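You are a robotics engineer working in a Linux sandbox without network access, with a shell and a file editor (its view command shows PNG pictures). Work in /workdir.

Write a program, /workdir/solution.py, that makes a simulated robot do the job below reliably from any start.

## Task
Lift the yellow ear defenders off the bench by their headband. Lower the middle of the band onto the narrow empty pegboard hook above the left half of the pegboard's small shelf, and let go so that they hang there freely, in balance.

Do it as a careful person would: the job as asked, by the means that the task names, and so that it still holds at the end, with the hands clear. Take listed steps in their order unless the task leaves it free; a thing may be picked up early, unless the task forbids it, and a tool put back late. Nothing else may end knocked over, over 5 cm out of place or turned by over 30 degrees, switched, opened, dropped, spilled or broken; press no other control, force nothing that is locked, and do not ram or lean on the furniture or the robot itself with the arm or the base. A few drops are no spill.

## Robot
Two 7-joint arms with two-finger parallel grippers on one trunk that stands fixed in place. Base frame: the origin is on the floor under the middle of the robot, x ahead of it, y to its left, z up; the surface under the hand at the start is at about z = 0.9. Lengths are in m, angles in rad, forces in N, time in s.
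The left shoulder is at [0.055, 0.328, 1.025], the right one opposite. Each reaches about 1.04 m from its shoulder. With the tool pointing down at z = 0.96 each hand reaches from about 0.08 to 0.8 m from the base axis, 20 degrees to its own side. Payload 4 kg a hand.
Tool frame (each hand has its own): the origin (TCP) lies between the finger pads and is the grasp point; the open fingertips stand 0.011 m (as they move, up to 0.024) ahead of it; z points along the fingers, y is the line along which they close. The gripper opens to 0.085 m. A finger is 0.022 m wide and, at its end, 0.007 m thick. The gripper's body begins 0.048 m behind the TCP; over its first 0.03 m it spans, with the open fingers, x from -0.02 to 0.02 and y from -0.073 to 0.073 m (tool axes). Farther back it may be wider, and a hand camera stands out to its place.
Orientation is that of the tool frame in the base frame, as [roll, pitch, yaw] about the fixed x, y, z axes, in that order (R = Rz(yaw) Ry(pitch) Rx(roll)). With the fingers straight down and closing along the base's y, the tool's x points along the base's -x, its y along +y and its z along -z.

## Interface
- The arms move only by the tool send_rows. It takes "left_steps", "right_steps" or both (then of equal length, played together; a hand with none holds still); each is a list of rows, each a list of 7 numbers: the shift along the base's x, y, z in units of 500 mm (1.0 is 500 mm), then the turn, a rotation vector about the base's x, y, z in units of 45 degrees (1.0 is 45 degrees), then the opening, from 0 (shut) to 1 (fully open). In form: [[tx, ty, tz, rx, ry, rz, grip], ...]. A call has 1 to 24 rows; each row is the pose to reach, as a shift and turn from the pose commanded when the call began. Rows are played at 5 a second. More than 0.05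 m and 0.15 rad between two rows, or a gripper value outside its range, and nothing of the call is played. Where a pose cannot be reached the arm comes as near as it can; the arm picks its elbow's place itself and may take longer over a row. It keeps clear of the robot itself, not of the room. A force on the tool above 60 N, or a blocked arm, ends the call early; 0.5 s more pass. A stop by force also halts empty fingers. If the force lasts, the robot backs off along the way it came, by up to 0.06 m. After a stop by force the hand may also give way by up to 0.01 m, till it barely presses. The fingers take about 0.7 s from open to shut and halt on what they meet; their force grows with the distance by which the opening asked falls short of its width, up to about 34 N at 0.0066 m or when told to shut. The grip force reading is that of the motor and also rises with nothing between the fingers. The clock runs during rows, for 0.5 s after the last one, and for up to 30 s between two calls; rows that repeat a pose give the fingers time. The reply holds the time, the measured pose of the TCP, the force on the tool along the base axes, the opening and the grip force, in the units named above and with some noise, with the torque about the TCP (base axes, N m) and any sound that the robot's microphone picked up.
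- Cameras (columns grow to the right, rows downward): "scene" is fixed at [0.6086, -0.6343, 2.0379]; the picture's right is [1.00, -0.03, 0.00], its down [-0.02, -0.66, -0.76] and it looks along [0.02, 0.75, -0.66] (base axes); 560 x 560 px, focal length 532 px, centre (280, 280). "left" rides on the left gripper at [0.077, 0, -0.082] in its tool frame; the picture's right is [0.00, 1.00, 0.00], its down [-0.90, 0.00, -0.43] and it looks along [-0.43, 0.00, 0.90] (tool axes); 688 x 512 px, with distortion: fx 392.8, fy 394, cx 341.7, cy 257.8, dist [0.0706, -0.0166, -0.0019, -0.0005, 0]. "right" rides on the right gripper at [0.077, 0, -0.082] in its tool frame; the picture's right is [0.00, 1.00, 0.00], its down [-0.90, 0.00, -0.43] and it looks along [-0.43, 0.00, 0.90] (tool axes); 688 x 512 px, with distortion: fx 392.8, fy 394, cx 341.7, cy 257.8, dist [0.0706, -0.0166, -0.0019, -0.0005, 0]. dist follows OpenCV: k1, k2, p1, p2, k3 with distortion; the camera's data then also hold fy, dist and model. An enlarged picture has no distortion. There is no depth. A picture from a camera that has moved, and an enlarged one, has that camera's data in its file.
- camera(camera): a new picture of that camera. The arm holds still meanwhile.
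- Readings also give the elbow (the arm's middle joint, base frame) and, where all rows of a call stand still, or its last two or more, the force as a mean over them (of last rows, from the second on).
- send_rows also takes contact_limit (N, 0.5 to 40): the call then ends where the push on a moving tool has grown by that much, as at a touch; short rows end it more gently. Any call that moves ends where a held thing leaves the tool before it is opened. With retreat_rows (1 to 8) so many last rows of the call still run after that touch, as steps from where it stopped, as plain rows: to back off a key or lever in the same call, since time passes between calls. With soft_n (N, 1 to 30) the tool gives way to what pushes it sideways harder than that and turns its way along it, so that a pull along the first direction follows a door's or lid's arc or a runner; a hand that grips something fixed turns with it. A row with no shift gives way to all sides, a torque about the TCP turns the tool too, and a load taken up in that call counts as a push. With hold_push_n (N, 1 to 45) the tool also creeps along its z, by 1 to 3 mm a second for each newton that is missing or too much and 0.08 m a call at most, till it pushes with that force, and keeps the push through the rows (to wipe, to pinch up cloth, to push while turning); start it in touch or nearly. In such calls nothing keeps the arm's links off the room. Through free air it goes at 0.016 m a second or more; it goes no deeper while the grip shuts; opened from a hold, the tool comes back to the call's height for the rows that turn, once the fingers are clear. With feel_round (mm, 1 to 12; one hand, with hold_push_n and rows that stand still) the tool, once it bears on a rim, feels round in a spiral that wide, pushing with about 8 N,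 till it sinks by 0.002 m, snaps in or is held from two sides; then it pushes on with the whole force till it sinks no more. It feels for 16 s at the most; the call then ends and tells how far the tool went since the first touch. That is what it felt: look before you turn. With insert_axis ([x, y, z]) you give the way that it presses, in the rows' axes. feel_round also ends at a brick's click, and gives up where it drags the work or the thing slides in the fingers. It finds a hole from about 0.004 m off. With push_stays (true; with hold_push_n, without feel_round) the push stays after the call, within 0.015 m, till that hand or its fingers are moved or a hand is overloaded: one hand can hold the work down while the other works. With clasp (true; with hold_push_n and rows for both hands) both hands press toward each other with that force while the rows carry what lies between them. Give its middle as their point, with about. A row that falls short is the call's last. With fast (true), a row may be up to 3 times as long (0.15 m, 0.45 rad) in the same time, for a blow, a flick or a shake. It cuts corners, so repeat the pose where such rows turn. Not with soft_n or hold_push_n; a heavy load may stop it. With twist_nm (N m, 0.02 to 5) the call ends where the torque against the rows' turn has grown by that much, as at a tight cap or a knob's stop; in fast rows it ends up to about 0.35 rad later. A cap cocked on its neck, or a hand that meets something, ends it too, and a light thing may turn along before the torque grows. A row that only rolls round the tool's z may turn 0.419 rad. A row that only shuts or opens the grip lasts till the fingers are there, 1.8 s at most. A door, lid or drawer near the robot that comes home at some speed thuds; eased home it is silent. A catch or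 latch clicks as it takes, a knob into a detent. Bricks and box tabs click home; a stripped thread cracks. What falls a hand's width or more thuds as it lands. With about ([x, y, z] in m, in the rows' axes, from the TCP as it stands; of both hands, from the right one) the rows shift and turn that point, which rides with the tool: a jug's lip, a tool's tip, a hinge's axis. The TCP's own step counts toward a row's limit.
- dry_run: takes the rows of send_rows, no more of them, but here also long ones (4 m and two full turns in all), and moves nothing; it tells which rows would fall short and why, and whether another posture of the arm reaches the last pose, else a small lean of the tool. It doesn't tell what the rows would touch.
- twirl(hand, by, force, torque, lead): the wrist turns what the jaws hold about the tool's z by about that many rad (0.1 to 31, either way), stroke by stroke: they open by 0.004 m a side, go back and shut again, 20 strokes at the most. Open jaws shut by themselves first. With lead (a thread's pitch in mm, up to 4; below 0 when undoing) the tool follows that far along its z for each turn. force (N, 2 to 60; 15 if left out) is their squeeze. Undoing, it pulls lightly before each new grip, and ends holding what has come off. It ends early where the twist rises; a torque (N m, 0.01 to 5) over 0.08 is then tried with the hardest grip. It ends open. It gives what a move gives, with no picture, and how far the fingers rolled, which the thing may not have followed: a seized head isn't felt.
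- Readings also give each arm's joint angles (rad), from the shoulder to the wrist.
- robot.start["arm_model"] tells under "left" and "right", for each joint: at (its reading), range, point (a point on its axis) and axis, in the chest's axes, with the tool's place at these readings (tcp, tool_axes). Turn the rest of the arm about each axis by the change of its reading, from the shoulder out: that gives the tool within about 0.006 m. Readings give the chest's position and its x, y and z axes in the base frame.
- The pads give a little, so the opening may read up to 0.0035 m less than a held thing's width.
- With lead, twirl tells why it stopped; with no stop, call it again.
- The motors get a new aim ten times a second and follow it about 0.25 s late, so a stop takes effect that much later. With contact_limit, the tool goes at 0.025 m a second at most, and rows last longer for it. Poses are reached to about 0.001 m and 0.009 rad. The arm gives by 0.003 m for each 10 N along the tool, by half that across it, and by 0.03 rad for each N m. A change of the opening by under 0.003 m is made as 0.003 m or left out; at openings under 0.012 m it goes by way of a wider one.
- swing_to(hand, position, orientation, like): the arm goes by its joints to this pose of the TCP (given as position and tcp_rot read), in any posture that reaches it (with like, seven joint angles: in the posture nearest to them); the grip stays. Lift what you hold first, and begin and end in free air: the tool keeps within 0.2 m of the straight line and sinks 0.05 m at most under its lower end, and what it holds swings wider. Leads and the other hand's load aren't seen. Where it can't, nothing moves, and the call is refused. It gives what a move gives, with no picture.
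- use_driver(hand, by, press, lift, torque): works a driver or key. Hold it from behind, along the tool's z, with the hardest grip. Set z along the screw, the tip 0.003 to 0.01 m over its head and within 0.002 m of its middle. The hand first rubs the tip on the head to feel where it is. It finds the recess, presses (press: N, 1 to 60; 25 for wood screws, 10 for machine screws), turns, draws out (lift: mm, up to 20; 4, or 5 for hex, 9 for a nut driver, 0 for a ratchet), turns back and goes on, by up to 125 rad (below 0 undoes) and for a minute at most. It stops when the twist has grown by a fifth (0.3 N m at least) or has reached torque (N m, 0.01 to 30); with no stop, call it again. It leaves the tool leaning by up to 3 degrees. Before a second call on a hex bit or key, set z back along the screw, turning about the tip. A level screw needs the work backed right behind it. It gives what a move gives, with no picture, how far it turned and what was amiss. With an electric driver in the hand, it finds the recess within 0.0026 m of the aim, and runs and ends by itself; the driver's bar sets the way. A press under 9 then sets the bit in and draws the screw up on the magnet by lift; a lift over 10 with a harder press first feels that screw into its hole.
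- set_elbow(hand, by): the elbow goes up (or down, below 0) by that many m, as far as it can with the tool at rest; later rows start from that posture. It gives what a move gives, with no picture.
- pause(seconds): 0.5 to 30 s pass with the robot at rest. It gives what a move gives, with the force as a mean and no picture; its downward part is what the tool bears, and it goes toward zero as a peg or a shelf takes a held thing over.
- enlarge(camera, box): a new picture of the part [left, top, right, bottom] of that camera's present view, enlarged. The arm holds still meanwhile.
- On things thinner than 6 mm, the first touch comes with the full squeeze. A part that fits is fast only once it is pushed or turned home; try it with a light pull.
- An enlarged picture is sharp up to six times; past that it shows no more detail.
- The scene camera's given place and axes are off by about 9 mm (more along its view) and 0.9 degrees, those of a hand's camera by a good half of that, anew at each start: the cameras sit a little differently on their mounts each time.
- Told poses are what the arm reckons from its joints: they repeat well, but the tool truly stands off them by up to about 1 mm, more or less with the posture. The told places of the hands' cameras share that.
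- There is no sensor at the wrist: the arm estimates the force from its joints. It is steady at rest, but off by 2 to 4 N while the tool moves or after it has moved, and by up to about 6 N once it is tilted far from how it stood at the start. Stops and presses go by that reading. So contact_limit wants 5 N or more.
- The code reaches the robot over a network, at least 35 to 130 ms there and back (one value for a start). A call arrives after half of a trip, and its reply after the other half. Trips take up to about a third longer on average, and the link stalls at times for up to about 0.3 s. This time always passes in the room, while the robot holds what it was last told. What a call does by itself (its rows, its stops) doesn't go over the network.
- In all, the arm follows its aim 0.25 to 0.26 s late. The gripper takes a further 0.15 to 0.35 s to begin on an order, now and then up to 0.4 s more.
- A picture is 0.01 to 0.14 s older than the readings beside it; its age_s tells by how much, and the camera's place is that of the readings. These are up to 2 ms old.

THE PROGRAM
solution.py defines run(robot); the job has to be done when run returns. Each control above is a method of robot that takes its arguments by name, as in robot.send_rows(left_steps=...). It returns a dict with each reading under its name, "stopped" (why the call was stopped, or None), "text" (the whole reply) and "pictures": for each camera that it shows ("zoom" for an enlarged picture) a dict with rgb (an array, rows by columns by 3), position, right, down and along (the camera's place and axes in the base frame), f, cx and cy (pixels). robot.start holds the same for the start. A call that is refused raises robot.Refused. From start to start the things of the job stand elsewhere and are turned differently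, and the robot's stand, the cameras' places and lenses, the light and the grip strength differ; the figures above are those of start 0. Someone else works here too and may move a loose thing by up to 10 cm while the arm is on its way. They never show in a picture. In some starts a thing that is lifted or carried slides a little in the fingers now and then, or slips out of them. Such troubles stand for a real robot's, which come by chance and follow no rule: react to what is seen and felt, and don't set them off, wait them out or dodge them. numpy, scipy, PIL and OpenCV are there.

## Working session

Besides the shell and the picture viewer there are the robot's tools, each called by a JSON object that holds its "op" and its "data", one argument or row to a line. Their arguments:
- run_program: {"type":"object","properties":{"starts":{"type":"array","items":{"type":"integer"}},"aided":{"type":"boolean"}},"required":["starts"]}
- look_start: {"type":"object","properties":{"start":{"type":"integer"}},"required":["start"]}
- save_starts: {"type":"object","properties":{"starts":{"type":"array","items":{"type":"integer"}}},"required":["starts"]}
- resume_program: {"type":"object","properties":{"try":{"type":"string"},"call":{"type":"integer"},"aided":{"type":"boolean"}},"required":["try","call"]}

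Start 0 reads:
t: 0.0
left_position: [0.3737, 0.3349, 1.1296]
left_tcp_rot: [-3.14, -0.001, 3.142]
left_contact_force: [0.0, 0.0, 0.0]
left_moment: [0.0, 0.0, 0.0]
left_opening: 0.0851
left_gripper_force: 0.0
left_joint angles: [-1.861, -0.255, -1.456, 1.567, -0.255, 1.604, -2.742]
left_elbow: [0.0811, 0.219, 1.43]
right_position: [0.3738, -0.3355, 1.1294]
right_tcp_rot: [3.142, 0.002, -3.141]
right_contact_force: [0.0, 0.0, 0.0]
right_moment: [0.0, 0.0, 0.0]
right_opening: 0.0851
right_gripper_force: 0.0
right_joint angles: [-1.915, -0.384, -1.332, 1.569, -0.375, 1.66, -2.576]
right_elbow: [0.1059, -0.1731, 1.413]
chest position: [-0.0, -0.0001, 1.0249]
chest axes: [[1.0, 0.0, 0.0], [0.0, 1.0, 0.0], [0.0, 0.0, 1.0]]
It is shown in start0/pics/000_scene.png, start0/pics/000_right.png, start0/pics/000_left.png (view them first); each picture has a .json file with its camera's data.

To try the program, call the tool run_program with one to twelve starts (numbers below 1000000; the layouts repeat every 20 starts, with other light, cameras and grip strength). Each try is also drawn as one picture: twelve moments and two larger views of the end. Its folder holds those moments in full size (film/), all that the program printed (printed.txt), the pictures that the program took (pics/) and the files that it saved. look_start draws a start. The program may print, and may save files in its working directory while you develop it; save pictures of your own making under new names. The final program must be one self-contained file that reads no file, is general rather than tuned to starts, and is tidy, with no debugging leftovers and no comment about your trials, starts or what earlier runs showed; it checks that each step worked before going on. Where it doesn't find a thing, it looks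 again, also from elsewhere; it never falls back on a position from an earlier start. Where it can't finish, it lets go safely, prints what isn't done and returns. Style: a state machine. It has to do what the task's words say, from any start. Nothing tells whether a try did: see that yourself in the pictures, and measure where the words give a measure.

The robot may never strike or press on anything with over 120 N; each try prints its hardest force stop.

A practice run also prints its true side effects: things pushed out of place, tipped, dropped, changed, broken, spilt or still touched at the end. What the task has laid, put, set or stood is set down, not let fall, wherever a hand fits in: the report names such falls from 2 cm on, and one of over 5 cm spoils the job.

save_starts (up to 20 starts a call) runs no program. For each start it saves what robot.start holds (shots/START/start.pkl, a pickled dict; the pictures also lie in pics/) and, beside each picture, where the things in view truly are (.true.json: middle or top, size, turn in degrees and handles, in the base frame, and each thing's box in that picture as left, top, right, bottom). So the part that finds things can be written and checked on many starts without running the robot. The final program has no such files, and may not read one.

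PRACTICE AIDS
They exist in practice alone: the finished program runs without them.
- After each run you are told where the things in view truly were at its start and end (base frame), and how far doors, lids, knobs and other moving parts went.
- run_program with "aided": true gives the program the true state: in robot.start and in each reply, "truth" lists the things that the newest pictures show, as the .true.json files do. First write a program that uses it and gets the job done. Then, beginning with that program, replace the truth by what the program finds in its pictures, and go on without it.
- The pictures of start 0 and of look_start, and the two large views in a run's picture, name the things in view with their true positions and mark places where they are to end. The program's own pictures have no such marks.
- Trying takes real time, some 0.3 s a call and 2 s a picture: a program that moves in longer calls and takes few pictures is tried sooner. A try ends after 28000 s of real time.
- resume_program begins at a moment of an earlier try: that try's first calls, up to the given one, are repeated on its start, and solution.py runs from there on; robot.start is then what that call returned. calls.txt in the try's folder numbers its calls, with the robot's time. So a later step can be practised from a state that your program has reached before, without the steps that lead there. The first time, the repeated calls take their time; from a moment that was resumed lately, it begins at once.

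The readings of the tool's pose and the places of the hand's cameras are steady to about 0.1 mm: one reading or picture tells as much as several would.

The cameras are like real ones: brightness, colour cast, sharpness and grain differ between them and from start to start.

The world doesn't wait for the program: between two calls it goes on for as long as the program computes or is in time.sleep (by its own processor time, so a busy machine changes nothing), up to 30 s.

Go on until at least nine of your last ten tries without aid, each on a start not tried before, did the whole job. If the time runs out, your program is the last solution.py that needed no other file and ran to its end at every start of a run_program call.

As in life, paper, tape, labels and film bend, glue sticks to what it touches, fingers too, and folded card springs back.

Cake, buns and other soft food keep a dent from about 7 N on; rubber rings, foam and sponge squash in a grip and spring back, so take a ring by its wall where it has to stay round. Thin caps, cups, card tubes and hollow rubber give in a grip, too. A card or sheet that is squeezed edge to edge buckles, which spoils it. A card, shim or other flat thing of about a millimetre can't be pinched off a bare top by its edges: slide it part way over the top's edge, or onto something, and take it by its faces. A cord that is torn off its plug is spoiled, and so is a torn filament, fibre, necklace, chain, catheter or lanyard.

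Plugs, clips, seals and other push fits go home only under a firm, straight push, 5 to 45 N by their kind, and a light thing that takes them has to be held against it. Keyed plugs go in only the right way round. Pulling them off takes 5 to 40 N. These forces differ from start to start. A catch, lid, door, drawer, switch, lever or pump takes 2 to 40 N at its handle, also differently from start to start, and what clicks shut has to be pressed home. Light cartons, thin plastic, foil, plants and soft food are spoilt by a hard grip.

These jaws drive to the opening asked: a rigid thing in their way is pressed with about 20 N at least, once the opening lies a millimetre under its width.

```bash
cd /workdir && ls -laR . | head -50 && cat start0/pics/*.json
```

```text
.:
total 16
drwxr-xr-x  4 agent agent 4096 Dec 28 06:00 .
drwxr-xr-x 22 root  root  4096 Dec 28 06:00 ..
drwxr-xr-x  2 agent agent 4096 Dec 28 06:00 pics
drwxr-xr-x  3 agent agent 4096 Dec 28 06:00 start0

./pics:
total 8
drwxr-xr-x 2 agent agent 4096 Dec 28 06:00 .
drwxr-xr-x 4 agent agent 4096 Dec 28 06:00 ..

./start0:
total 12
drwxr-xr-x 3 agent agent 4096 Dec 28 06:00 .
drwxr-xr-x 4 agent agent 4096 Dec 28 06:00 ..
drwxr-xr-x 2 agent agent 4096 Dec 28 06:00 pics

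./start0/pics:
total 1432
drwxr-xr-x 2 agent agent   4096 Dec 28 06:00 .
drwxr-xr-x 3 agent agent   4096 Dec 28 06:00 ..
-rw-r--r-- 1 agent agent    277 Jan  1  1970 000_left.json
-rw-r--r-- 1 agent agent 484621 Jan  1  1970 000_left.png
-rw-r--r-- 1 agent agent    274 Jan  1  1970 000_right.json
-rw-r--r-- 1 agent agent 486690 Jan  1  1970 000_right.png
-rw-r--r-- 1 agent agent    199 Jan  1  1970 000_scene.json
-rw-r--r-- 1 agent agent 470651 Jan  1  1970 000_scene.png
{"position": [0.2973, 0.3341, 1.2116], "right": [-0.0002, 1.0, -0.0002], "down": [0.9023, 0.0002, 0.4313], "along": [0.4313, -0.0001, -0.9023], "f": 392.8, "cx": 341.7, "cy": 257.8, "fy": 394.0, "dist": [0.0706, -0.0166, -0.0019, -0.0005, 0], "model": "radial", "age_s": 0.024}{"position": [0.2961, -0.3349, 1.2102], "right": [-0.0004, 1.0, 0.0006], "down": [0.9018, 0.0001, 0.432], "along": [0.432, 0.0008, -0.9018], "f": 392.8, "cx": 341.7, "cy": 257.8, "fy": 394.0, "dist": [0.0706, -0.0166, -0.0019, -0.0005, 0], "model": "radial", "age_s": 0.045}{"position": [0.6086, -0.6343, 2.0379], "right": [0.9995, -0.0323, 0.0], "down": [-0.0212, -0.6551, -0.7552], "along": [0.0244, 0.7548, -0.6555], "f": 531.8, "cx": 280.0, "cy": 280.0, "age_s": 0.062}
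```

View /workdir/start0/pics/000_scene.png

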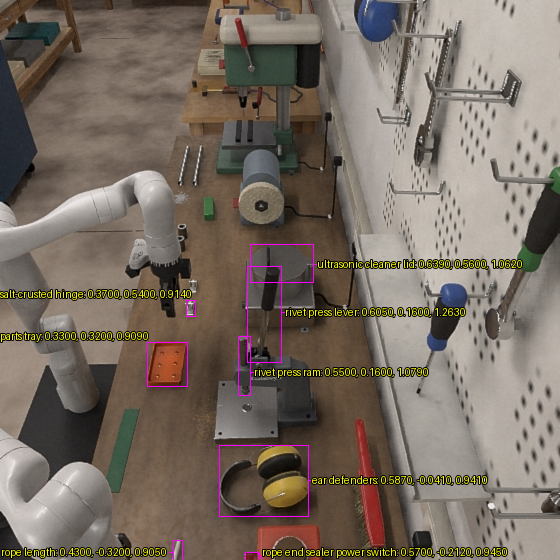

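View /workdir/start0/pics/000_right.png

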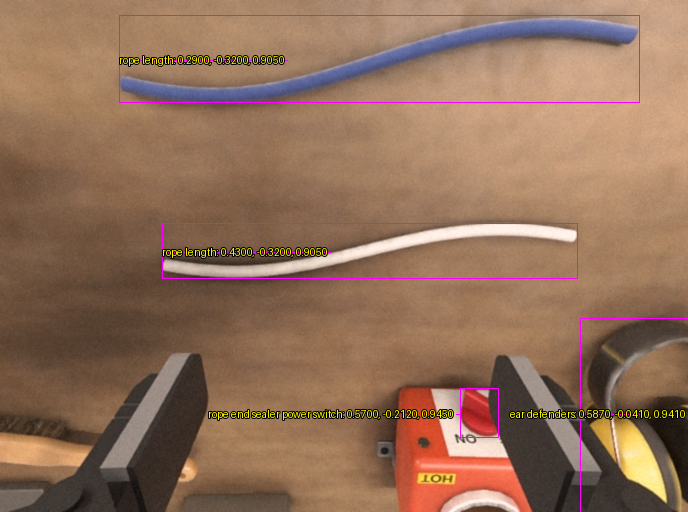

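View /workdir/start0/pics/000_left.png

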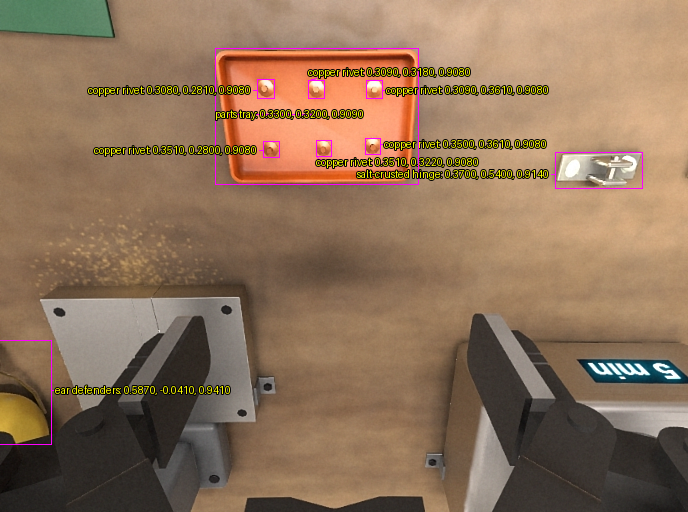

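{"op": "save_starts", "data": {
  "starts": [0,1,2,3,4,5,6,7,8,9,10,11,12,13,14,15,16,17,18,19]
}}

```text
shots/0: start.pkl, pics/000_scene.true.json, pics/000_right.true.json, pics/000_left.true.json
shots/1: start.pkl, pics/000_scene.true.json, pics/000_right.true.json, pics/000_left.true.json
shots/2: start.pkl, pics/000_scene.true.json, pics/000_right.true.json, pics/000_left.true.json
shots/3: start.pkl, pics/000_scene.true.json, pics/000_right.true.json, pics/000_left.true.json
shots/4: start.pkl, pics/000_scene.true.json, pics/000_right.true.json, pics/000_left.true.json
shots/5: start.pkl, pics/000_scene.true.json, pics/000_right.true.json, pics/000_left.true.json
shots/6: start.pkl, pics/000_scene.true.json, pics/000_right.true.json, pics/000_left.true.json
shots/7: start.pkl, pics/000_scene.true.json, pics/000_right.true.json, pics/000_left.true.json
shots/8: start.pkl, pics/000_scene.true.json, pics/000_right.true.json, pics/000_left.true.json
shots/9: start.pkl, pics/000_scene.true.json, pics/000_right.true.json, pics/000_left.true.json
shots/10: start.pkl, pics/000_scene.true.json, pics/000_right.true.json, pics/000_left.true.json
shots/11: start.pkl, pics/000_scene.true.json, pics/000_right.true.json, pics/000_left.true.json
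shots/12: start.pkl, pics/000_scene.true.json, pics/000_right.true.json, pics/000_left.true.json
shots/13: start.pkl, pics/000_scene.true.json, pics/000_right.true.json, pics/000_left.true.json
shots/14: start.pkl, pics/000_scene.true.json, pics/000_right.true.json, pics/000_left.true.json
shots/15: start.pkl, pics/000_scene.true.json, pics/000_right.true.json, pics/000_left.true.json
shots/16: start.pkl, pics/000_scene.true.json, pics/000_right.true.json, pics/000_left.true.json
shots/17: start.pkl, pics/000_scene.true.json, pics/000_right.true.json, pics/000_left.true.json
shots/18: start.pkl, pics/000_scene.true.json, pics/000_right.true.json, pics/000_left.true.json
shots/19: start.pkl, pics/000_scene.true.json, pics/000_right.true.json, pics/000_left.true.json
```

```bash
cd /workdir && ls -R shots | head -40; cat shots/0/pics/*scene*.true.json; nproc; free -g; python3 -c "import cv2,scipy,numpy,sys;print(cv2.__version__,scipy.__version__,numpy.__version__,sys.version)"; pip list 2>/dev/null
```

```text
shots:
0
1
10
11
12
13
14
15
16
17
18
19
2
3
4
5
6
7
8
9

shots/0:
pics
start.pkl

shots/0/pics:
000_left.json
000_left.png
000_left.true.json
000_right.json
000_right.png
000_right.true.json
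000_scene.json
000_scene.png
000_scene.true.json

shots/1:
pics
start.pkl
{"time_s": 0.0, "things": [{"name": "ear defenders", "centre": [0.587, -0.041, 0.941], "size": [0.126, 0.191, 0.082], "yaw": 102.0, "tilt": 0, "foot_top_z": [0.9, 0.982], "handles": [[0.499, -0.06, 0.917]], "box": [219, 445, 308, 516]}, {"name": "bottom second west pegboard hook", "top": [0.828, 0.064, 1.603], "size": [0.006, 0.038], "yaw": -90.0}, {"name": "copper rivet", "centre": [0.351, 0.322, 0.908], "size": [0.012, 0.012, 0.008], "yaw": 90.0, "tilt": 0, "foot_top_z": [0.904, 0.912]}, {"name": "copper rivet", "centre": [0.35, 0.361, 0.908], "size": [0.012, 0.012, 0.008], "yaw": 90.0, "tilt": 0, "foot_top_z": [0.904, 0.912]}, {"name": "parts tray", "centre": [0.33, 0.32, 0.909], "size": [0.14, 0.09, 0.018], "yaw": -90.0, "tilt": 0, "foot_top_z": [0.9, 0.918], "box": [147, 342, 187, 386]}, {"name": "copper rivet", "centre": [0.351, 0.28, 0.908], "size": [0.012, 0.012, 0.008], "yaw": 90.0, "tilt": 0, "foot_top_z": [0.904, 0.912]}, {"name": "rope length", "centre": [0.43, -0.32, 0.905], "corners": [[0.416, -0.15, 0.905], [0.444, -0.49, 0.905], [0.444, -0.49, 0.905], [0.416, -0.15, 0.905]], "top_z": 0.905, "box": [173, 540, 182, 560]}, {"name": "copper rivet", "centre": [0.309, 0.318, 0.908], "size": [0.012, 0.012, 0.008], "yaw": 90.0, "tilt": 0, "foot_top_z": [0.904, 0.912]}, {"name": "copper rivet", "centre": [0.309, 0.361, 0.908], "size": [0.012, 0.012, 0.008], "yaw": 90.0, "tilt": 0, "foot_top_z": [0.904, 0.912]}, {"name": "copper rivet", "centre": [0.308, 0.281, 0.908], "size": [0.012, 0.012, 0.008], "yaw": 90.0, "tilt": 0, "foot_top_z": [0.904, 0.912]}, {"name": "rope length", "centre": [0.29, -0.32, 0.905], "corners": [[0.276, -0.15, 0.905], [0.304, -0.49, 0.905], [0.304, -0.49, 0.905], [0.276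, -0.15, 0.905]], "top_z": 0.905}, {"name": "rivet press ram", "centre": [0.55, 0.16, 1.079], "moves": "slides", "axis": [0.0, 0.0, -1.0], "now": -0.0, "shut_open": [0.0, 0.066], "box": [238, 336, 250, 395]}, {"name": "rope end sealer power switch", "centre": [0.57, -0.212, 0.945], "handles": [[0.562, -0.212, 0.945]], "moves": "turns", "axis": [1.0, 0.0, 0.0], "pivot": [0.58, -0.212, 0.945], "now": -0.0, "shut_open": [0.0, 90.0], "box": [245, 552, 258, 560]}, {"name": "salt-crusted hinge", "centre": [0.37, 0.54, 0.914], "size": [0.06, 0.022, 0.028], "yaw": -90.0, "tilt": 0, "foot_top_z": [0.9, 0.928], "box": [186, 300, 195, 316]}, {"name": "rivet press lever", "centre": [0.605, 0.16, 1.263], "handles": [[0.613, 0.16, 1.32]], "moves": "turns", "axis": [0.0, -1.0, 0.0], "pivot": [0.585, 0.16, 1.115], "now": -0.0, "shut_open": [0.0, 76.0], "box": [247, 266, 281, 362]}, {"name": "ultrasonic cleaner lid", "centre": [0.639, 0.56, 1.062], "handles": [[0.61, 0.56, 1.092]], "moves": "turns", "axis": [0.0, 1.0, 0.0], "pivot": [0.735, 0.56, 1.06], "now": -0.0, "shut_open": [0.0, 100.0], "box": [250, 244, 313, 282]}]}2
               total        used        free      shared  buff/cache   available
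Mem:               3           0           3           0           0           3
Swap:              0           0           0
4.12.0 1.16.1 2.3.5 3.13.15 (main, Aug  5 2026, 12:25:43) [GCC 15.3.0]
```

```bash
cd /workdir && python3 -c "
import json,pickle,numpy as np
np.set_printoptions(precision=3,suppress=True)
for s in range(20):
    d=pickle.load(open(f'shots/{s}/start.pkl','rb'))
    t=json.load(open(f'shots/{s}/pics/000_scene.true.json'))
    print(s, d['pictures']['scene']['position'],d['pictures']['scene']['along'], d['left_position'],d['right_position'])
    for th in t['things']:
        if 'ear' in th['name'] or 'hook' in th['name'] or 'shelf' in th['name'] or 'ram' in th['name']: print('   ',th)
d=pickle.load(open('shots/0/start.pkl','rb'))
for k,v in d.items():
    if k!='pictures': print(k,v)
for k,v in d['pictures'].items(): print(k,{a:(b if a!='rgb' else b.shape) for a,b in v.items()})
"
python3 -c "
from PIL import Image
for k in range(2):
  W=Image.new('RGB',(560*4,560*3))
  for i in range(10):
    W.paste(Image.open(f'/workdir/shots/{k*10+i}/pics/000_scene.png'),(560*(i%4),560*(i//4)))
  W.save(f'/workdir/m{k}.png')
"
```

```text
0 [ 0.609 -0.634  2.038] [ 0.024  0.755 -0.655] [0.3737, 0.3349, 1.1296] [0.3738, -0.3355, 1.1294]
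    {'name': 'ear defenders', 'centre': [0.587, -0.041, 0.941], 'size': [0.126, 0.191, 0.082], 'yaw': 102.0, 'tilt': 0, 'foot_top_z': [0.9, 0.982], 'handles': [[0.499, -0.06, 0.917]], 'box': [219, 445, 308, 516]}
    {'name': 'bottom second west pegboard hook', 'top': [0.828, 0.064, 1.603], 'size': [0.006, 0.038], 'yaw': -90.0}
    {'name': 'rivet press ram', 'centre': [0.55, 0.16, 1.079], 'moves': 'slides', 'axis': [0.0, 0.0, -1.0], 'now': -0.0, 'shut_open': [0.0, 0.066], 'box': [238, 336, 250, 395]}
1 [0.55  0.531 2.122] [ 0.122 -0.64  -0.758] [0.3737, 0.3353, 1.1295] [0.374, -0.335, 1.1291]
    {'name': 'ear defenders', 'centre': [0.67, -0.054, 0.941], 'size': [0.126, 0.191, 0.082], 'yaw': 80.0, 'tilt': 0, 'foot_top_z': [0.9, 0.982], 'handles': [[0.582, -0.038, 0.917]], 'box': [211, 427, 323, 518]}
    {'name': 'bottom second west pegboard hook', 'top': [0.828, 0.064, 1.603], 'size': [0.006, 0.038], 'yaw': -90.0}
    {'name': 'rivet press ram', 'centre': [0.55, 0.16, 1.079], 'moves': 'slides', 'axis': [0.0, 0.0, -1.0], 'now': -0.0, 'shut_open': [0.0, 0.066], 'box': [318, 548, 334, 560]}
2 [0.144 0.464 2.016] [ 0.559 -0.534 -0.634] [0.3737, 0.3355, 1.1295] [0.3742, -0.3359, 1.1298]
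    {'name': 'ear defenders', 'centre': [0.637, -0.034, 0.941], 'size': [0.126, 0.191, 0.082], 'yaw': -139.0, 'tilt': 0, 'foot_top_z': [0.9, 0.982], 'handles': [[0.695, -0.102, 0.917]], 'box': [256, 418, 313, 492]}
    {'name': 'bottom second west pegboard hook', 'top': [0.828, 0.064, 1.603], 'size': [0.006, 0.038], 'yaw': -90.0}
    {'name': 'rivet press ram', 'centre': [0.55, 0.16, 1.079], 'moves': 'slides', 'axis': [0.0, 0.0, -1.0], 'now': -0.0, 'shut_open': [0.0, 0.066], 'box': [236, 465, 249, 502]}
3 [ 0.702 -0.72   1.935] [-0.124  0.806 -0.579] [0.374, 0.3357, 1.13] [0.3739, -0.335, 1.1294]
    {'name': 'ear defenders', 'centre': [0.591, -0.067, 0.941], 'size': [0.126, 0.191, 0.082], 'yaw': 55.0, 'tilt': 0, 'foot_top_z': [0.9, 0.982], 'handles': [[0.517, -0.016, 0.917]], 'box': [248, 425, 324, 482]}
    {'name': 'bottom second west pegboard hook', 'top': [0.828, 0.064, 1.603], 'size': [0.006, 0.038], 'yaw': -90.0}
    {'name': 'rivet press ram', 'centre': [0.55, 0.16, 1.079], 'moves': 'slides', 'axis': [0.0, 0.0, -1.0], 'now': -0.0, 'shut_open': [0.0, 0.066], 'box': [277, 312, 285, 370]}
4 [ 0.597 -0.637  2.032] [ 0.034  0.755 -0.655] [0.3732, 0.335, 1.1289] [0.3731, -0.3351, 1.1294]
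    {'name': 'ear defenders', 'centre': [0.636, -0.03, 0.941], 'size': [0.126, 0.191, 0.082], 'yaw': -135.0, 'tilt': 0, 'foot_top_z': [0.9, 0.982], 'handles': [[0.699, -0.094, 0.917]], 'box': [240, 428, 322, 510]}
    {'name': 'bottom second west pegboard hook', 'top': [0.828, 0.064, 1.603], 'size': [0.006, 0.038], 'yaw': -90.0}
    {'name': 'rivet press ram', 'centre': [0.55, 0.16, 1.079], 'moves': 'slides', 'axis': [0.0, 0.0, -1.0], 'now': -0.0, 'shut_open': [0.0, 0.066], 'box': [236, 335, 248, 393]}
5 [ 0.639 -0.768  1.876] [-0.051  0.849 -0.525] [0.3735, 0.3354, 1.1296] [0.3735, -0.3354, 1.1294]
    {'name': 'ear defenders', 'centre': [0.666, -0.003, 0.941], 'size': [0.126, 0.191, 0.082], 'yaw': -13.0, 'tilt': 0, 'foot_top_z': [0.9, 0.982], 'handles': [[0.686, 0.085, 0.917]], 'box': [282, 402, 337, 465]}
    {'name': 'bottom second west pegboard hook', 'top': [0.828, 0.064, 1.603], 'size': [0.006, 0.038], 'yaw': -90.0}
    {'name': 'rivet press ram', 'centre': [0.55, 0.16, 1.079], 'moves': 'slides', 'axis': [0.0, 0.0, -1.0], 'now': -0.0, 'shut_open': [0.0, 0.066], 'box': [268, 312, 276, 371]}
6 [ 0.678 -0.625  2.037] [-0.085  0.718 -0.691] [0.3729, 0.3354, 1.1294] [0.3736, -0.3355, 1.1291]
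    {'name': 'ear defenders', 'centre': [0.602, 0.022, 0.941], 'size': [0.126, 0.191, 0.082], 'yaw': 179.0, 'tilt': 0, 'foot_top_z': [0.9, 0.982], 'handles': [[0.6, -0.068, 0.917]], 'box': [256, 372, 306, 445]}
    {'name': 'bottom second west pegboard hook', 'top': [0.828, 0.114, 1.603], 'size': [0.006, 0.038], 'yaw': -90.0}
    {'name': 'rivet press ram', 'centre': [0.55, 0.21, 1.079], 'moves': 'slides', 'axis': [0.0, 0.0, -1.0], 'now': -0.0, 'shut_open': [0.0, 0.066], 'box': [268, 291, 276, 342]}
7 [0.727 0.645 1.995] [-0.139 -0.727 -0.673] [0.3731, 0.3354, 1.129] [0.3737, -0.3353, 1.1294]
    {'name': 'ear defenders', 'centre': [0.521, -0.04, 0.941], 'size': [0.126, 0.191, 0.082], 'yaw': 4.0, 'tilt': 0, 'foot_top_z': [0.9, 0.982], 'handles': [[0.514, 0.05, 0.917]], 'box': [269, 364, 329, 436]}
    {'name': 'bottom second west pegboard hook', 'top': [0.828, 0.064, 1.603], 'size': [0.006, 0.038], 'yaw': -90.0}
    {'name': 'rivet press ram', 'centre': [0.55, 0.16, 1.079], 'moves': 'slides', 'axis': [0.0, 0.0, -1.0], 'now': -0.0, 'shut_open': [0.0, 0.066], 'box': [306, 416, 320, 473]}
8 [ 0.636 -0.753  1.888] [-0.052  0.841 -0.539] [0.3731, 0.3355, 1.1291] [0.3737, -0.3357, 1.1295]
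    {'name': 'ear defenders', 'centre': [0.585, 0.043, 0.941], 'size': [0.126, 0.191, 0.082], 'yaw': -49.0, 'tilt': 0, 'foot_top_z': [0.9, 0.982], 'handles': [[0.654, 0.101, 0.917]], 'box': [238, 402, 308, 456]}
    {'name': 'bottom second west pegboard hook', 'top': [0.828, 0.114, 1.603], 'size': [0.006, 0.038], 'yaw': -90.0}
    {'name': 'rivet press ram', 'centre': [0.55, 0.21, 1.079], 'moves': 'slides', 'axis': [0.0, 0.0, -1.0], 'now': -0.0, 'shut_open': [0.0, 0.066], 'box': [265, 313, 272, 369]}
9 [0.404 0.677 1.948] [ 0.239 -0.799 -0.551] [0.3736, 0.3353, 1.1294] [0.3734, -0.3355, 1.1293]
    {'name': 'ear defenders', 'centre': [0.593, -0.066, 0.941], 'size': [0.126, 0.191, 0.082], 'yaw': -99.0, 'tilt': 0, 'foot_top_z': [0.9, 0.982], 'handles': [[0.682, -0.081, 0.917]], 'box': [258, 452, 347, 521]}
    {'name': 'bottom second west pegboard hook', 'top': [0.828, 0.064, 1.603], 'size': [0.006, 0.038], 'yaw': -90.0}
    {'name': 'rivet press ram', 'centre': [0.55, 0.16, 1.079], 'moves': 'slides', 'axis': [0.0, 0.0, -1.0], 'now': -0.0, 'shut_open': [0.0, 0.066], 'box': [281, 504, 294, 546]}
10 [ 0.735 -0.721  1.917] [-0.169  0.813 -0.558] [0.3737, 0.3359, 1.1295] [0.3736, -0.3351, 1.1292]
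    {'name': 'ear defenders', 'centre': [0.568, -0.025, 0.941], 'size': [0.126, 0.191, 0.082], 'yaw': 106.0, 'tilt': 0, 'foot_top_z': [0.9, 0.982], 'handles': [[0.482, -0.05, 0.917]], 'box': [238, 417, 315, 473]}
    {'name': 'bottom second west pegboard hook', 'top': [0.828, 0.064, 1.603], 'size': [0.006, 0.038], 'yaw': -90.0}
    {'name': 'rivet press ram', 'centre': [0.55, 0.16, 1.079], 'moves': 'slides', 'axis': [0.0, 0.0, -1.0], 'now': -0.0, 'shut_open': [0.0, 0.066], 'box': [280, 322, 288, 380]}
11 [0.06  0.501 1.986] [ 0.55  -0.599 -0.581] [0.3733, 0.3357, 1.1295] [0.3743, -0.3357, 1.1302]
    {'name': 'ear defenders', 'centre': [0.504, -0.06, 0.941], 'size': [0.126, 0.191, 0.082], 'yaw': -84.0, 'tilt': 0, 'foot_top_z': [0.9, 0.982], 'handles': [[0.593, -0.051, 0.917]], 'box': [263, 449, 349, 521]}
    {'name': 'bottom second west pegboard hook', 'top': [0.828, 0.064, 1.603], 'size': [0.006, 0.038], 'yaw': -90.0}
    {'name': 'rivet press ram', 'centre': [0.55, 0.16, 1.079], 'moves': 'slides', 'axis': [0.0, 0.0, -1.0], 'now': -0.0, 'shut_open': [0.0, 0.066], 'box': [197, 458, 217, 526]}
12 [0.275 0.449 2.102] [ 0.459 -0.515 -0.724] [0.3734, 0.3352, 1.1294] [0.3737, -0.3353, 1.1291]
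    {'name': 'ear defenders', 'centre': [0.679, -0.015, 0.941], 'size': [0.126, 0.191, 0.082], 'yaw': 172.0, 'tilt': 0, 'foot_top_z': [0.9, 0.982], 'handles': [[0.666, -0.104, 0.917]], 'box': [237, 425, 328, 507]}
    {'name': 'bottom second west pegboard hook', 'top': [0.828, 0.064, 1.603], 'size': [0.006, 0.038], 'yaw': -90.0}
    {'name': 'rivet press ram', 'centre': [0.55, 0.16, 1.079], 'moves': 'slides', 'axis': [0.0, 0.0, -1.0], 'now': -0.0, 'shut_open': [0.0, 0.066], 'box': [268, 506, 282, 541]}
13 [ 0.732 -0.633  2.028] [-0.15   0.719 -0.678] [0.3734, 0.3357, 1.1293] [0.3735, -0.3353, 1.1292]
    {'name': 'ear defenders', 'centre': [0.6, -0.05, 0.941], 'size': [0.126, 0.191, 0.082], 'yaw': 85.0, 'tilt': 0, 'foot_top_z': [0.9, 0.982], 'handles': [[0.511, -0.042, 0.917]], 'box': [232, 414, 311, 472]}
    {'name': 'bottom second west pegboard hook', 'top': [0.828, 0.064, 1.603], 'size': [0.006, 0.038], 'yaw': -90.0}
    {'name': 'rivet press ram', 'centre': [0.55, 0.16, 1.079], 'moves': 'slides', 'axis': [0.0, 0.0, -1.0], 'now': -0.0, 'shut_open': [0.0, 0.066], 'box': [264, 305, 272, 359]}
14 [0.222 0.394 2.107] [ 0.482 -0.471 -0.739] [0.3732, 0.3356, 1.1293] [0.374, -0.3351, 1.1296]
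    {'name': 'ear defenders', 'centre': [0.58, -0.038, 0.941], 'size': [0.126, 0.191, 0.082], 'yaw': 176.0, 'tilt': 0, 'foot_top_z': [0.9, 0.982], 'handles': [[0.574, -0.128, 0.917]], 'box': [258, 431, 346, 513]}
    {'name': 'bottom second west pegboard hook', 'top': [0.828, 0.064, 1.603], 'size': [0.006, 0.038], 'yaw': -90.0}
    {'name': 'rivet press ram', 'centre': [0.55, 0.16, 1.079], 'moves': 'slides', 'axis': [0.0, 0.0, -1.0], 'now': -0.0, 'shut_open': [0.0, 0.066], 'box': [232, 486, 249, 540]}
15 [ 0.765 -0.649  1.988] [-0.202  0.751 -0.629] [0.3735, 0.3354, 1.1297] [0.3739, -0.3354, 1.1293]
    {'name': 'ear defenders', 'centre': [0.539, -0.003, 0.941], 'size': [0.126, 0.191, 0.082], 'yaw': 79.0, 'tilt': 0, 'foot_top_z': [0.9, 0.982], 'handles': [[0.451, 0.014, 0.917]], 'box': [230, 408, 305, 465]}
    {'name': 'bottom second west pegboard hook', 'top': [0.828, 0.114, 1.603], 'size': [0.006, 0.038], 'yaw': -90.0}
    {'name': 'rivet press ram', 'centre': [0.55, 0.21, 1.079], 'moves': 'slides', 'axis': [0.0, 0.0, -1.0], 'now': -0.0, 'shut_open': [0.0, 0.066], 'box': [287, 307, 296, 361]}
16 [ 0.186 -0.506  2.012] [ 0.471  0.622 -0.625] [0.3735, 0.3353, 1.1295] [0.3736, -0.3354, 1.1293]
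    {'name': 'ear defenders', 'centre': [0.562, -0.009, 0.941], 'size': [0.126, 0.191, 0.082], 'yaw': 118.0, 'tilt': 0, 'foot_top_z': [0.9, 0.982], 'handles': [[0.483, -0.052, 0.917]], 'box': [242, 432, 310, 519]}
    {'name': 'bottom second west pegboard hook', 'top': [0.828, 0.064, 1.603], 'size': [0.006, 0.038], 'yaw': -90.0}
    {'name': 'rivet press ram', 'centre': [0.55, 0.16, 1.079], 'moves': 'slides', 'axis': [0.0, 0.0, -1.0], 'now': -0.0, 'shut_open': [0.0, 0.066], 'box': [220, 358, 232, 418]}
17 [0.613 0.73  1.925] [-0.023 -0.847 -0.531] [0.3736, 0.3351, 1.1296] [0.3737, -0.3353, 1.1295]
    {'name': 'ear defenders', 'centre': [0.521, -0.037, 0.941], 'size': [0.126, 0.191, 0.082], 'yaw': -116.0, 'tilt': 0, 'foot_top_z': [0.9, 0.982], 'handles': [[0.602, -0.076, 0.917]], 'box': [274, 456, 365, 522]}
    {'name': 'bottom second west pegboard hook', 'top': [0.828, 0.064, 1.603], 'size': [0.006, 0.038], 'yaw': -90.0}
    {'name': 'rivet press ram', 'centre': [0.55, 0.16, 1.079], 'moves': 'slides', 'axis': [0.0, 0.0, -1.0], 'now': -0.0, 'shut_open': [0.0, 0.066], 'box': [305, 485, 318, 560]}
18 [ 0.514 -0.938  2.211] [ 0.053  0.748 -0.661] [0.3732, 0.3357, 1.1297] [0.3735, -0.335, 1.1291]
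    {'name': 'ear defenders', 'centre': [0.572, -0.058, 0.941], 'size': [0.126, 0.191, 0.082], 'yaw': -86.0, 'tilt': 0, 'foot_top_z': [0.9, 0.982], 'handles': [[0.662, -0.051, 0.917]], 'box': [246, 419, 328, 477]}
    {'name': 'bottom second west pegboard hook', 'top': [0.828, 0.064, 1.603], 'size': [0.006, 0.038], 'yaw': -90.0}
    {'name': 'rivet press ram', 'centre': [0.55, 0.16, 1.079], 'moves': 'slides', 'axis': [0.0, 0.0, -1.0], 'now': -0.0, 'shut_open': [0.0, 0.066], 'box': [266, 306, 276, 366]}
19 [ 0.586 -0.899  2.269] [ 0.026  0.711 -0.703] [0.3736, 0.335, 1.1294] [0.3738, -0.335, 1.1291]
    {'name': 'ear defenders', 'centre': [0.611, -0.036, 0.941], 'size': [0.126, 0.191, 0.082], 'yaw': 33.0, 'tilt': 0, 'foot_top_z': [0.9, 0.982], 'handles': [[0.562, 0.039, 0.917]], 'box': [250, 384, 322, 449]}
    {'name': 'bottom second west pegboard hook', 'top': [0.828, 0.064, 1.603], 'size': [0.006, 0.038], 'yaw': -90.0}
    {'name': 'rivet press ram', 'centre': [0.55, 0.16, 1.079], 'moves': 'slides', 'axis': [0.0, 0.0, -1.0], 'now': -0.0, 'shut_open': [0.0, 0.066], 'box': [249, 284, 259, 341]}
stopped None
text t: 0.0
left_position: [0.3737, 0.3349, 1.1296]
left_tcp_rot: [-3.14, -0.001, 3.142]
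left_contact_force: [0.0, 0.0, 0.0]
left_moment: [0.0, 0.0, 0.0]
left_opening: 0.0851
left_gripper_force: 0.0
left_joint angles: [-1.861, -0.255, -1.456, 1.567, -0.255, 1.604, -2.742]
left_elbow: [0.0811, 0.219, 1.43]
right_position: [0.3738, -0.3355, 1.1294]
right_tcp_rot: [3.142, 0.002, -3.141]
right_contact_force: [0.0, 0.0, 0.0]
right_moment: [0.0, 0.0, 0.0]
right_opening: 0.0851
right_gripper_force: 0.0
right_joint angles: [-1.915, -0.384, -1.332, 1.569, -0.375, 1.66, -2.576]
right_elbow: [0.1059, -0.1731, 1.413]
chest position: [-0.0, -0.0001, 1.0249]
chest axes: [[1.0, 0.0, 0.0], [0.0, 1.0, 0.0], [0.0, 0.0, 1.0]]
t 0.0
left_position [0.3737, 0.3349, 1.1296]
left_tcp_rot [-3.14, -0.001, 3.142]
left_contact_force [0.0, 0.0, 0.0]
left_moment [0.0, 0.0, 0.0]
left_opening 0.0851
left_gripper_force 0.0
left_joint angles [-1.861, -0.255, -1.456, 1.567, -0.255, 1.604, -2.742]
left_elbow [0.0811, 0.219, 1.43]
right_position [0.3738, -0.3355, 1.1294]
right_tcp_rot [3.142, 0.002, -3.141]
right_contact_force [0.0, 0.0, 0.0]
right_moment [0.0, 0.0, 0.0]
right_opening 0.0851
right_gripper_force 0.0
right_joint angles [-1.915, -0.384, -1.332, 1.569, -0.375, 1.66, -2.576]
right_elbow [0.1059, -0.1731, 1.413]
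chest position [-0.0, -0.0001, 1.0249]
chest axes [[1.0, 0.0, 0.0], [0.0, 1.0, 0.0], [0.0, 0.0, 1.0]]
arm_model {'left': {'at': [-1.86, -0.25534, -1.4556, 1.56696, -0.25499, 1.60343, -2.74226], 'range': [[-3.05433, 3.05433], [-2.19911, 2.19911], [-3.05433, 3.05433], [0.03491, 2.53073], [-3.05433, 3.05433], [-2.04204, 2.04204], [-3.05433, 3.05433]], 'point': [[0.06, 0.33, -0.1284], [0.0548, 0.3285, 0.0], [0.0639, 0.2757, 0.2036], [0.0815, 0.2191, 0.4055], [0.2758, 0.2945, 0.4107], [0.3734, 0.3356, 0.4142], [0.3736, 0.3352, 0.2468]], 'axis': [[0.0, 0.0, -1.0], [-0.9585, -0.2852, 0.0], [0.072, -0.2421, 0.9676], [-0.3843, 0.8885, 0.2509], [0.9207, 0.3889, 0.0327], [-0.3891, 0.9212, -0.0013], [0.0005, -0.0012, -1.0]], 'slides': [False, False, False, False, False, False, False], 'tcp': [0.3737, 0.335, 0.1047], 'tool_axes': [[-1.0, -0.0003, -0.0005], [-0.0003, 1.0, -0.0012], [0.0005, -0.0012, -1.0]]}, 'right': {'at': [-1.91515, -0.38432, -1.33169, 1.56853, -0.3749, 1.66068, -2.57541], 'range': [[-3.05433, 3.05433], [-2.19911, 2.19911], [-3.05433, 3.05433], [0.03491, 2.53073], [-3.05433, 3.05433], [-2.04204, 2.04204], [-3.05433, 3.05433]], 'point': [[0.06, -0.33, -0.1284], [0.0549, -0.3282, 0.0], [0.0756, -0.2518, 0.195], [0.1055, -0.1726, 0.3877], [0.2841, -0.279, 0.4044], [0.3733, -0.3354, 0.414], [0.3736, -0.3353, 0.2466]], 'axis': [[0.0, 0.0, 1.0], [0.9413, -0.3375, 0.0], [-0.1266, -0.3529, -0.927], [0.527, 0.7679, -0.3643], [-0.8407, 0.5338, -0.091], [0.536, 0.8442, 0.0004], [-0.0013, 0.0003, 1.0]], 'slides': [False, False, False, False, False, False, False], 'tcp': [0.3738, -0.3354, 0.1045], 'tool_axes': [[-1.0, -0.0004, -0.0013], [-0.0004, 1.0, -0.0003], [0.0013, -0.0003, -1.0]]}}
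scene {'position': array([ 0.609, -0.634,  2.038]), 'right': array([ 1.   , -0.032,  0.   ]), 'down': array([-0.021, -0.655, -0.755]), 'along': array([ 0.024,  0.755, -0.655]), 'f': 531.8, 'cx': 280.0, 'cy': 280.0, 'age_s': 0.062, 'rgb': (560, 560, 3)}
right {'position': array([ 0.296, -0.335,  1.21 ]), 'right': array([-0.   ,  1.   ,  0.001]), 'down': array([0.902, 0.   , 0.432]), 'along': array([ 0.432,  0.001, -0.902]), 'f': 392.8, 'cx': 341.7, 'cy': 257.8, 'fy': 394.0, 'dist': array([ 0.071, -0.017, -0.002, -0.001,  0.   ]), 'model': 'radial', 'age_s': 0.045, 'rgb': (512, 688, 3)}
left {'position': array([0.297, 0.334, 1.212]), 'right': array([-0.,  1., -0.]), 'down': array([0.902, 0.   , 0.431]), 'along': array([ 0.431, -0.   , -0.902]), 'f': 392.8, 'cx': 341.7, 'cy': 257.8, 'fy': 394.0, 'dist': array([ 0.071, -0.017, -0.002, -0.001,  0.   ]), 'model': 'radial', 'age_s': 0.024, 'rgb': (512, 688, 3)}
```

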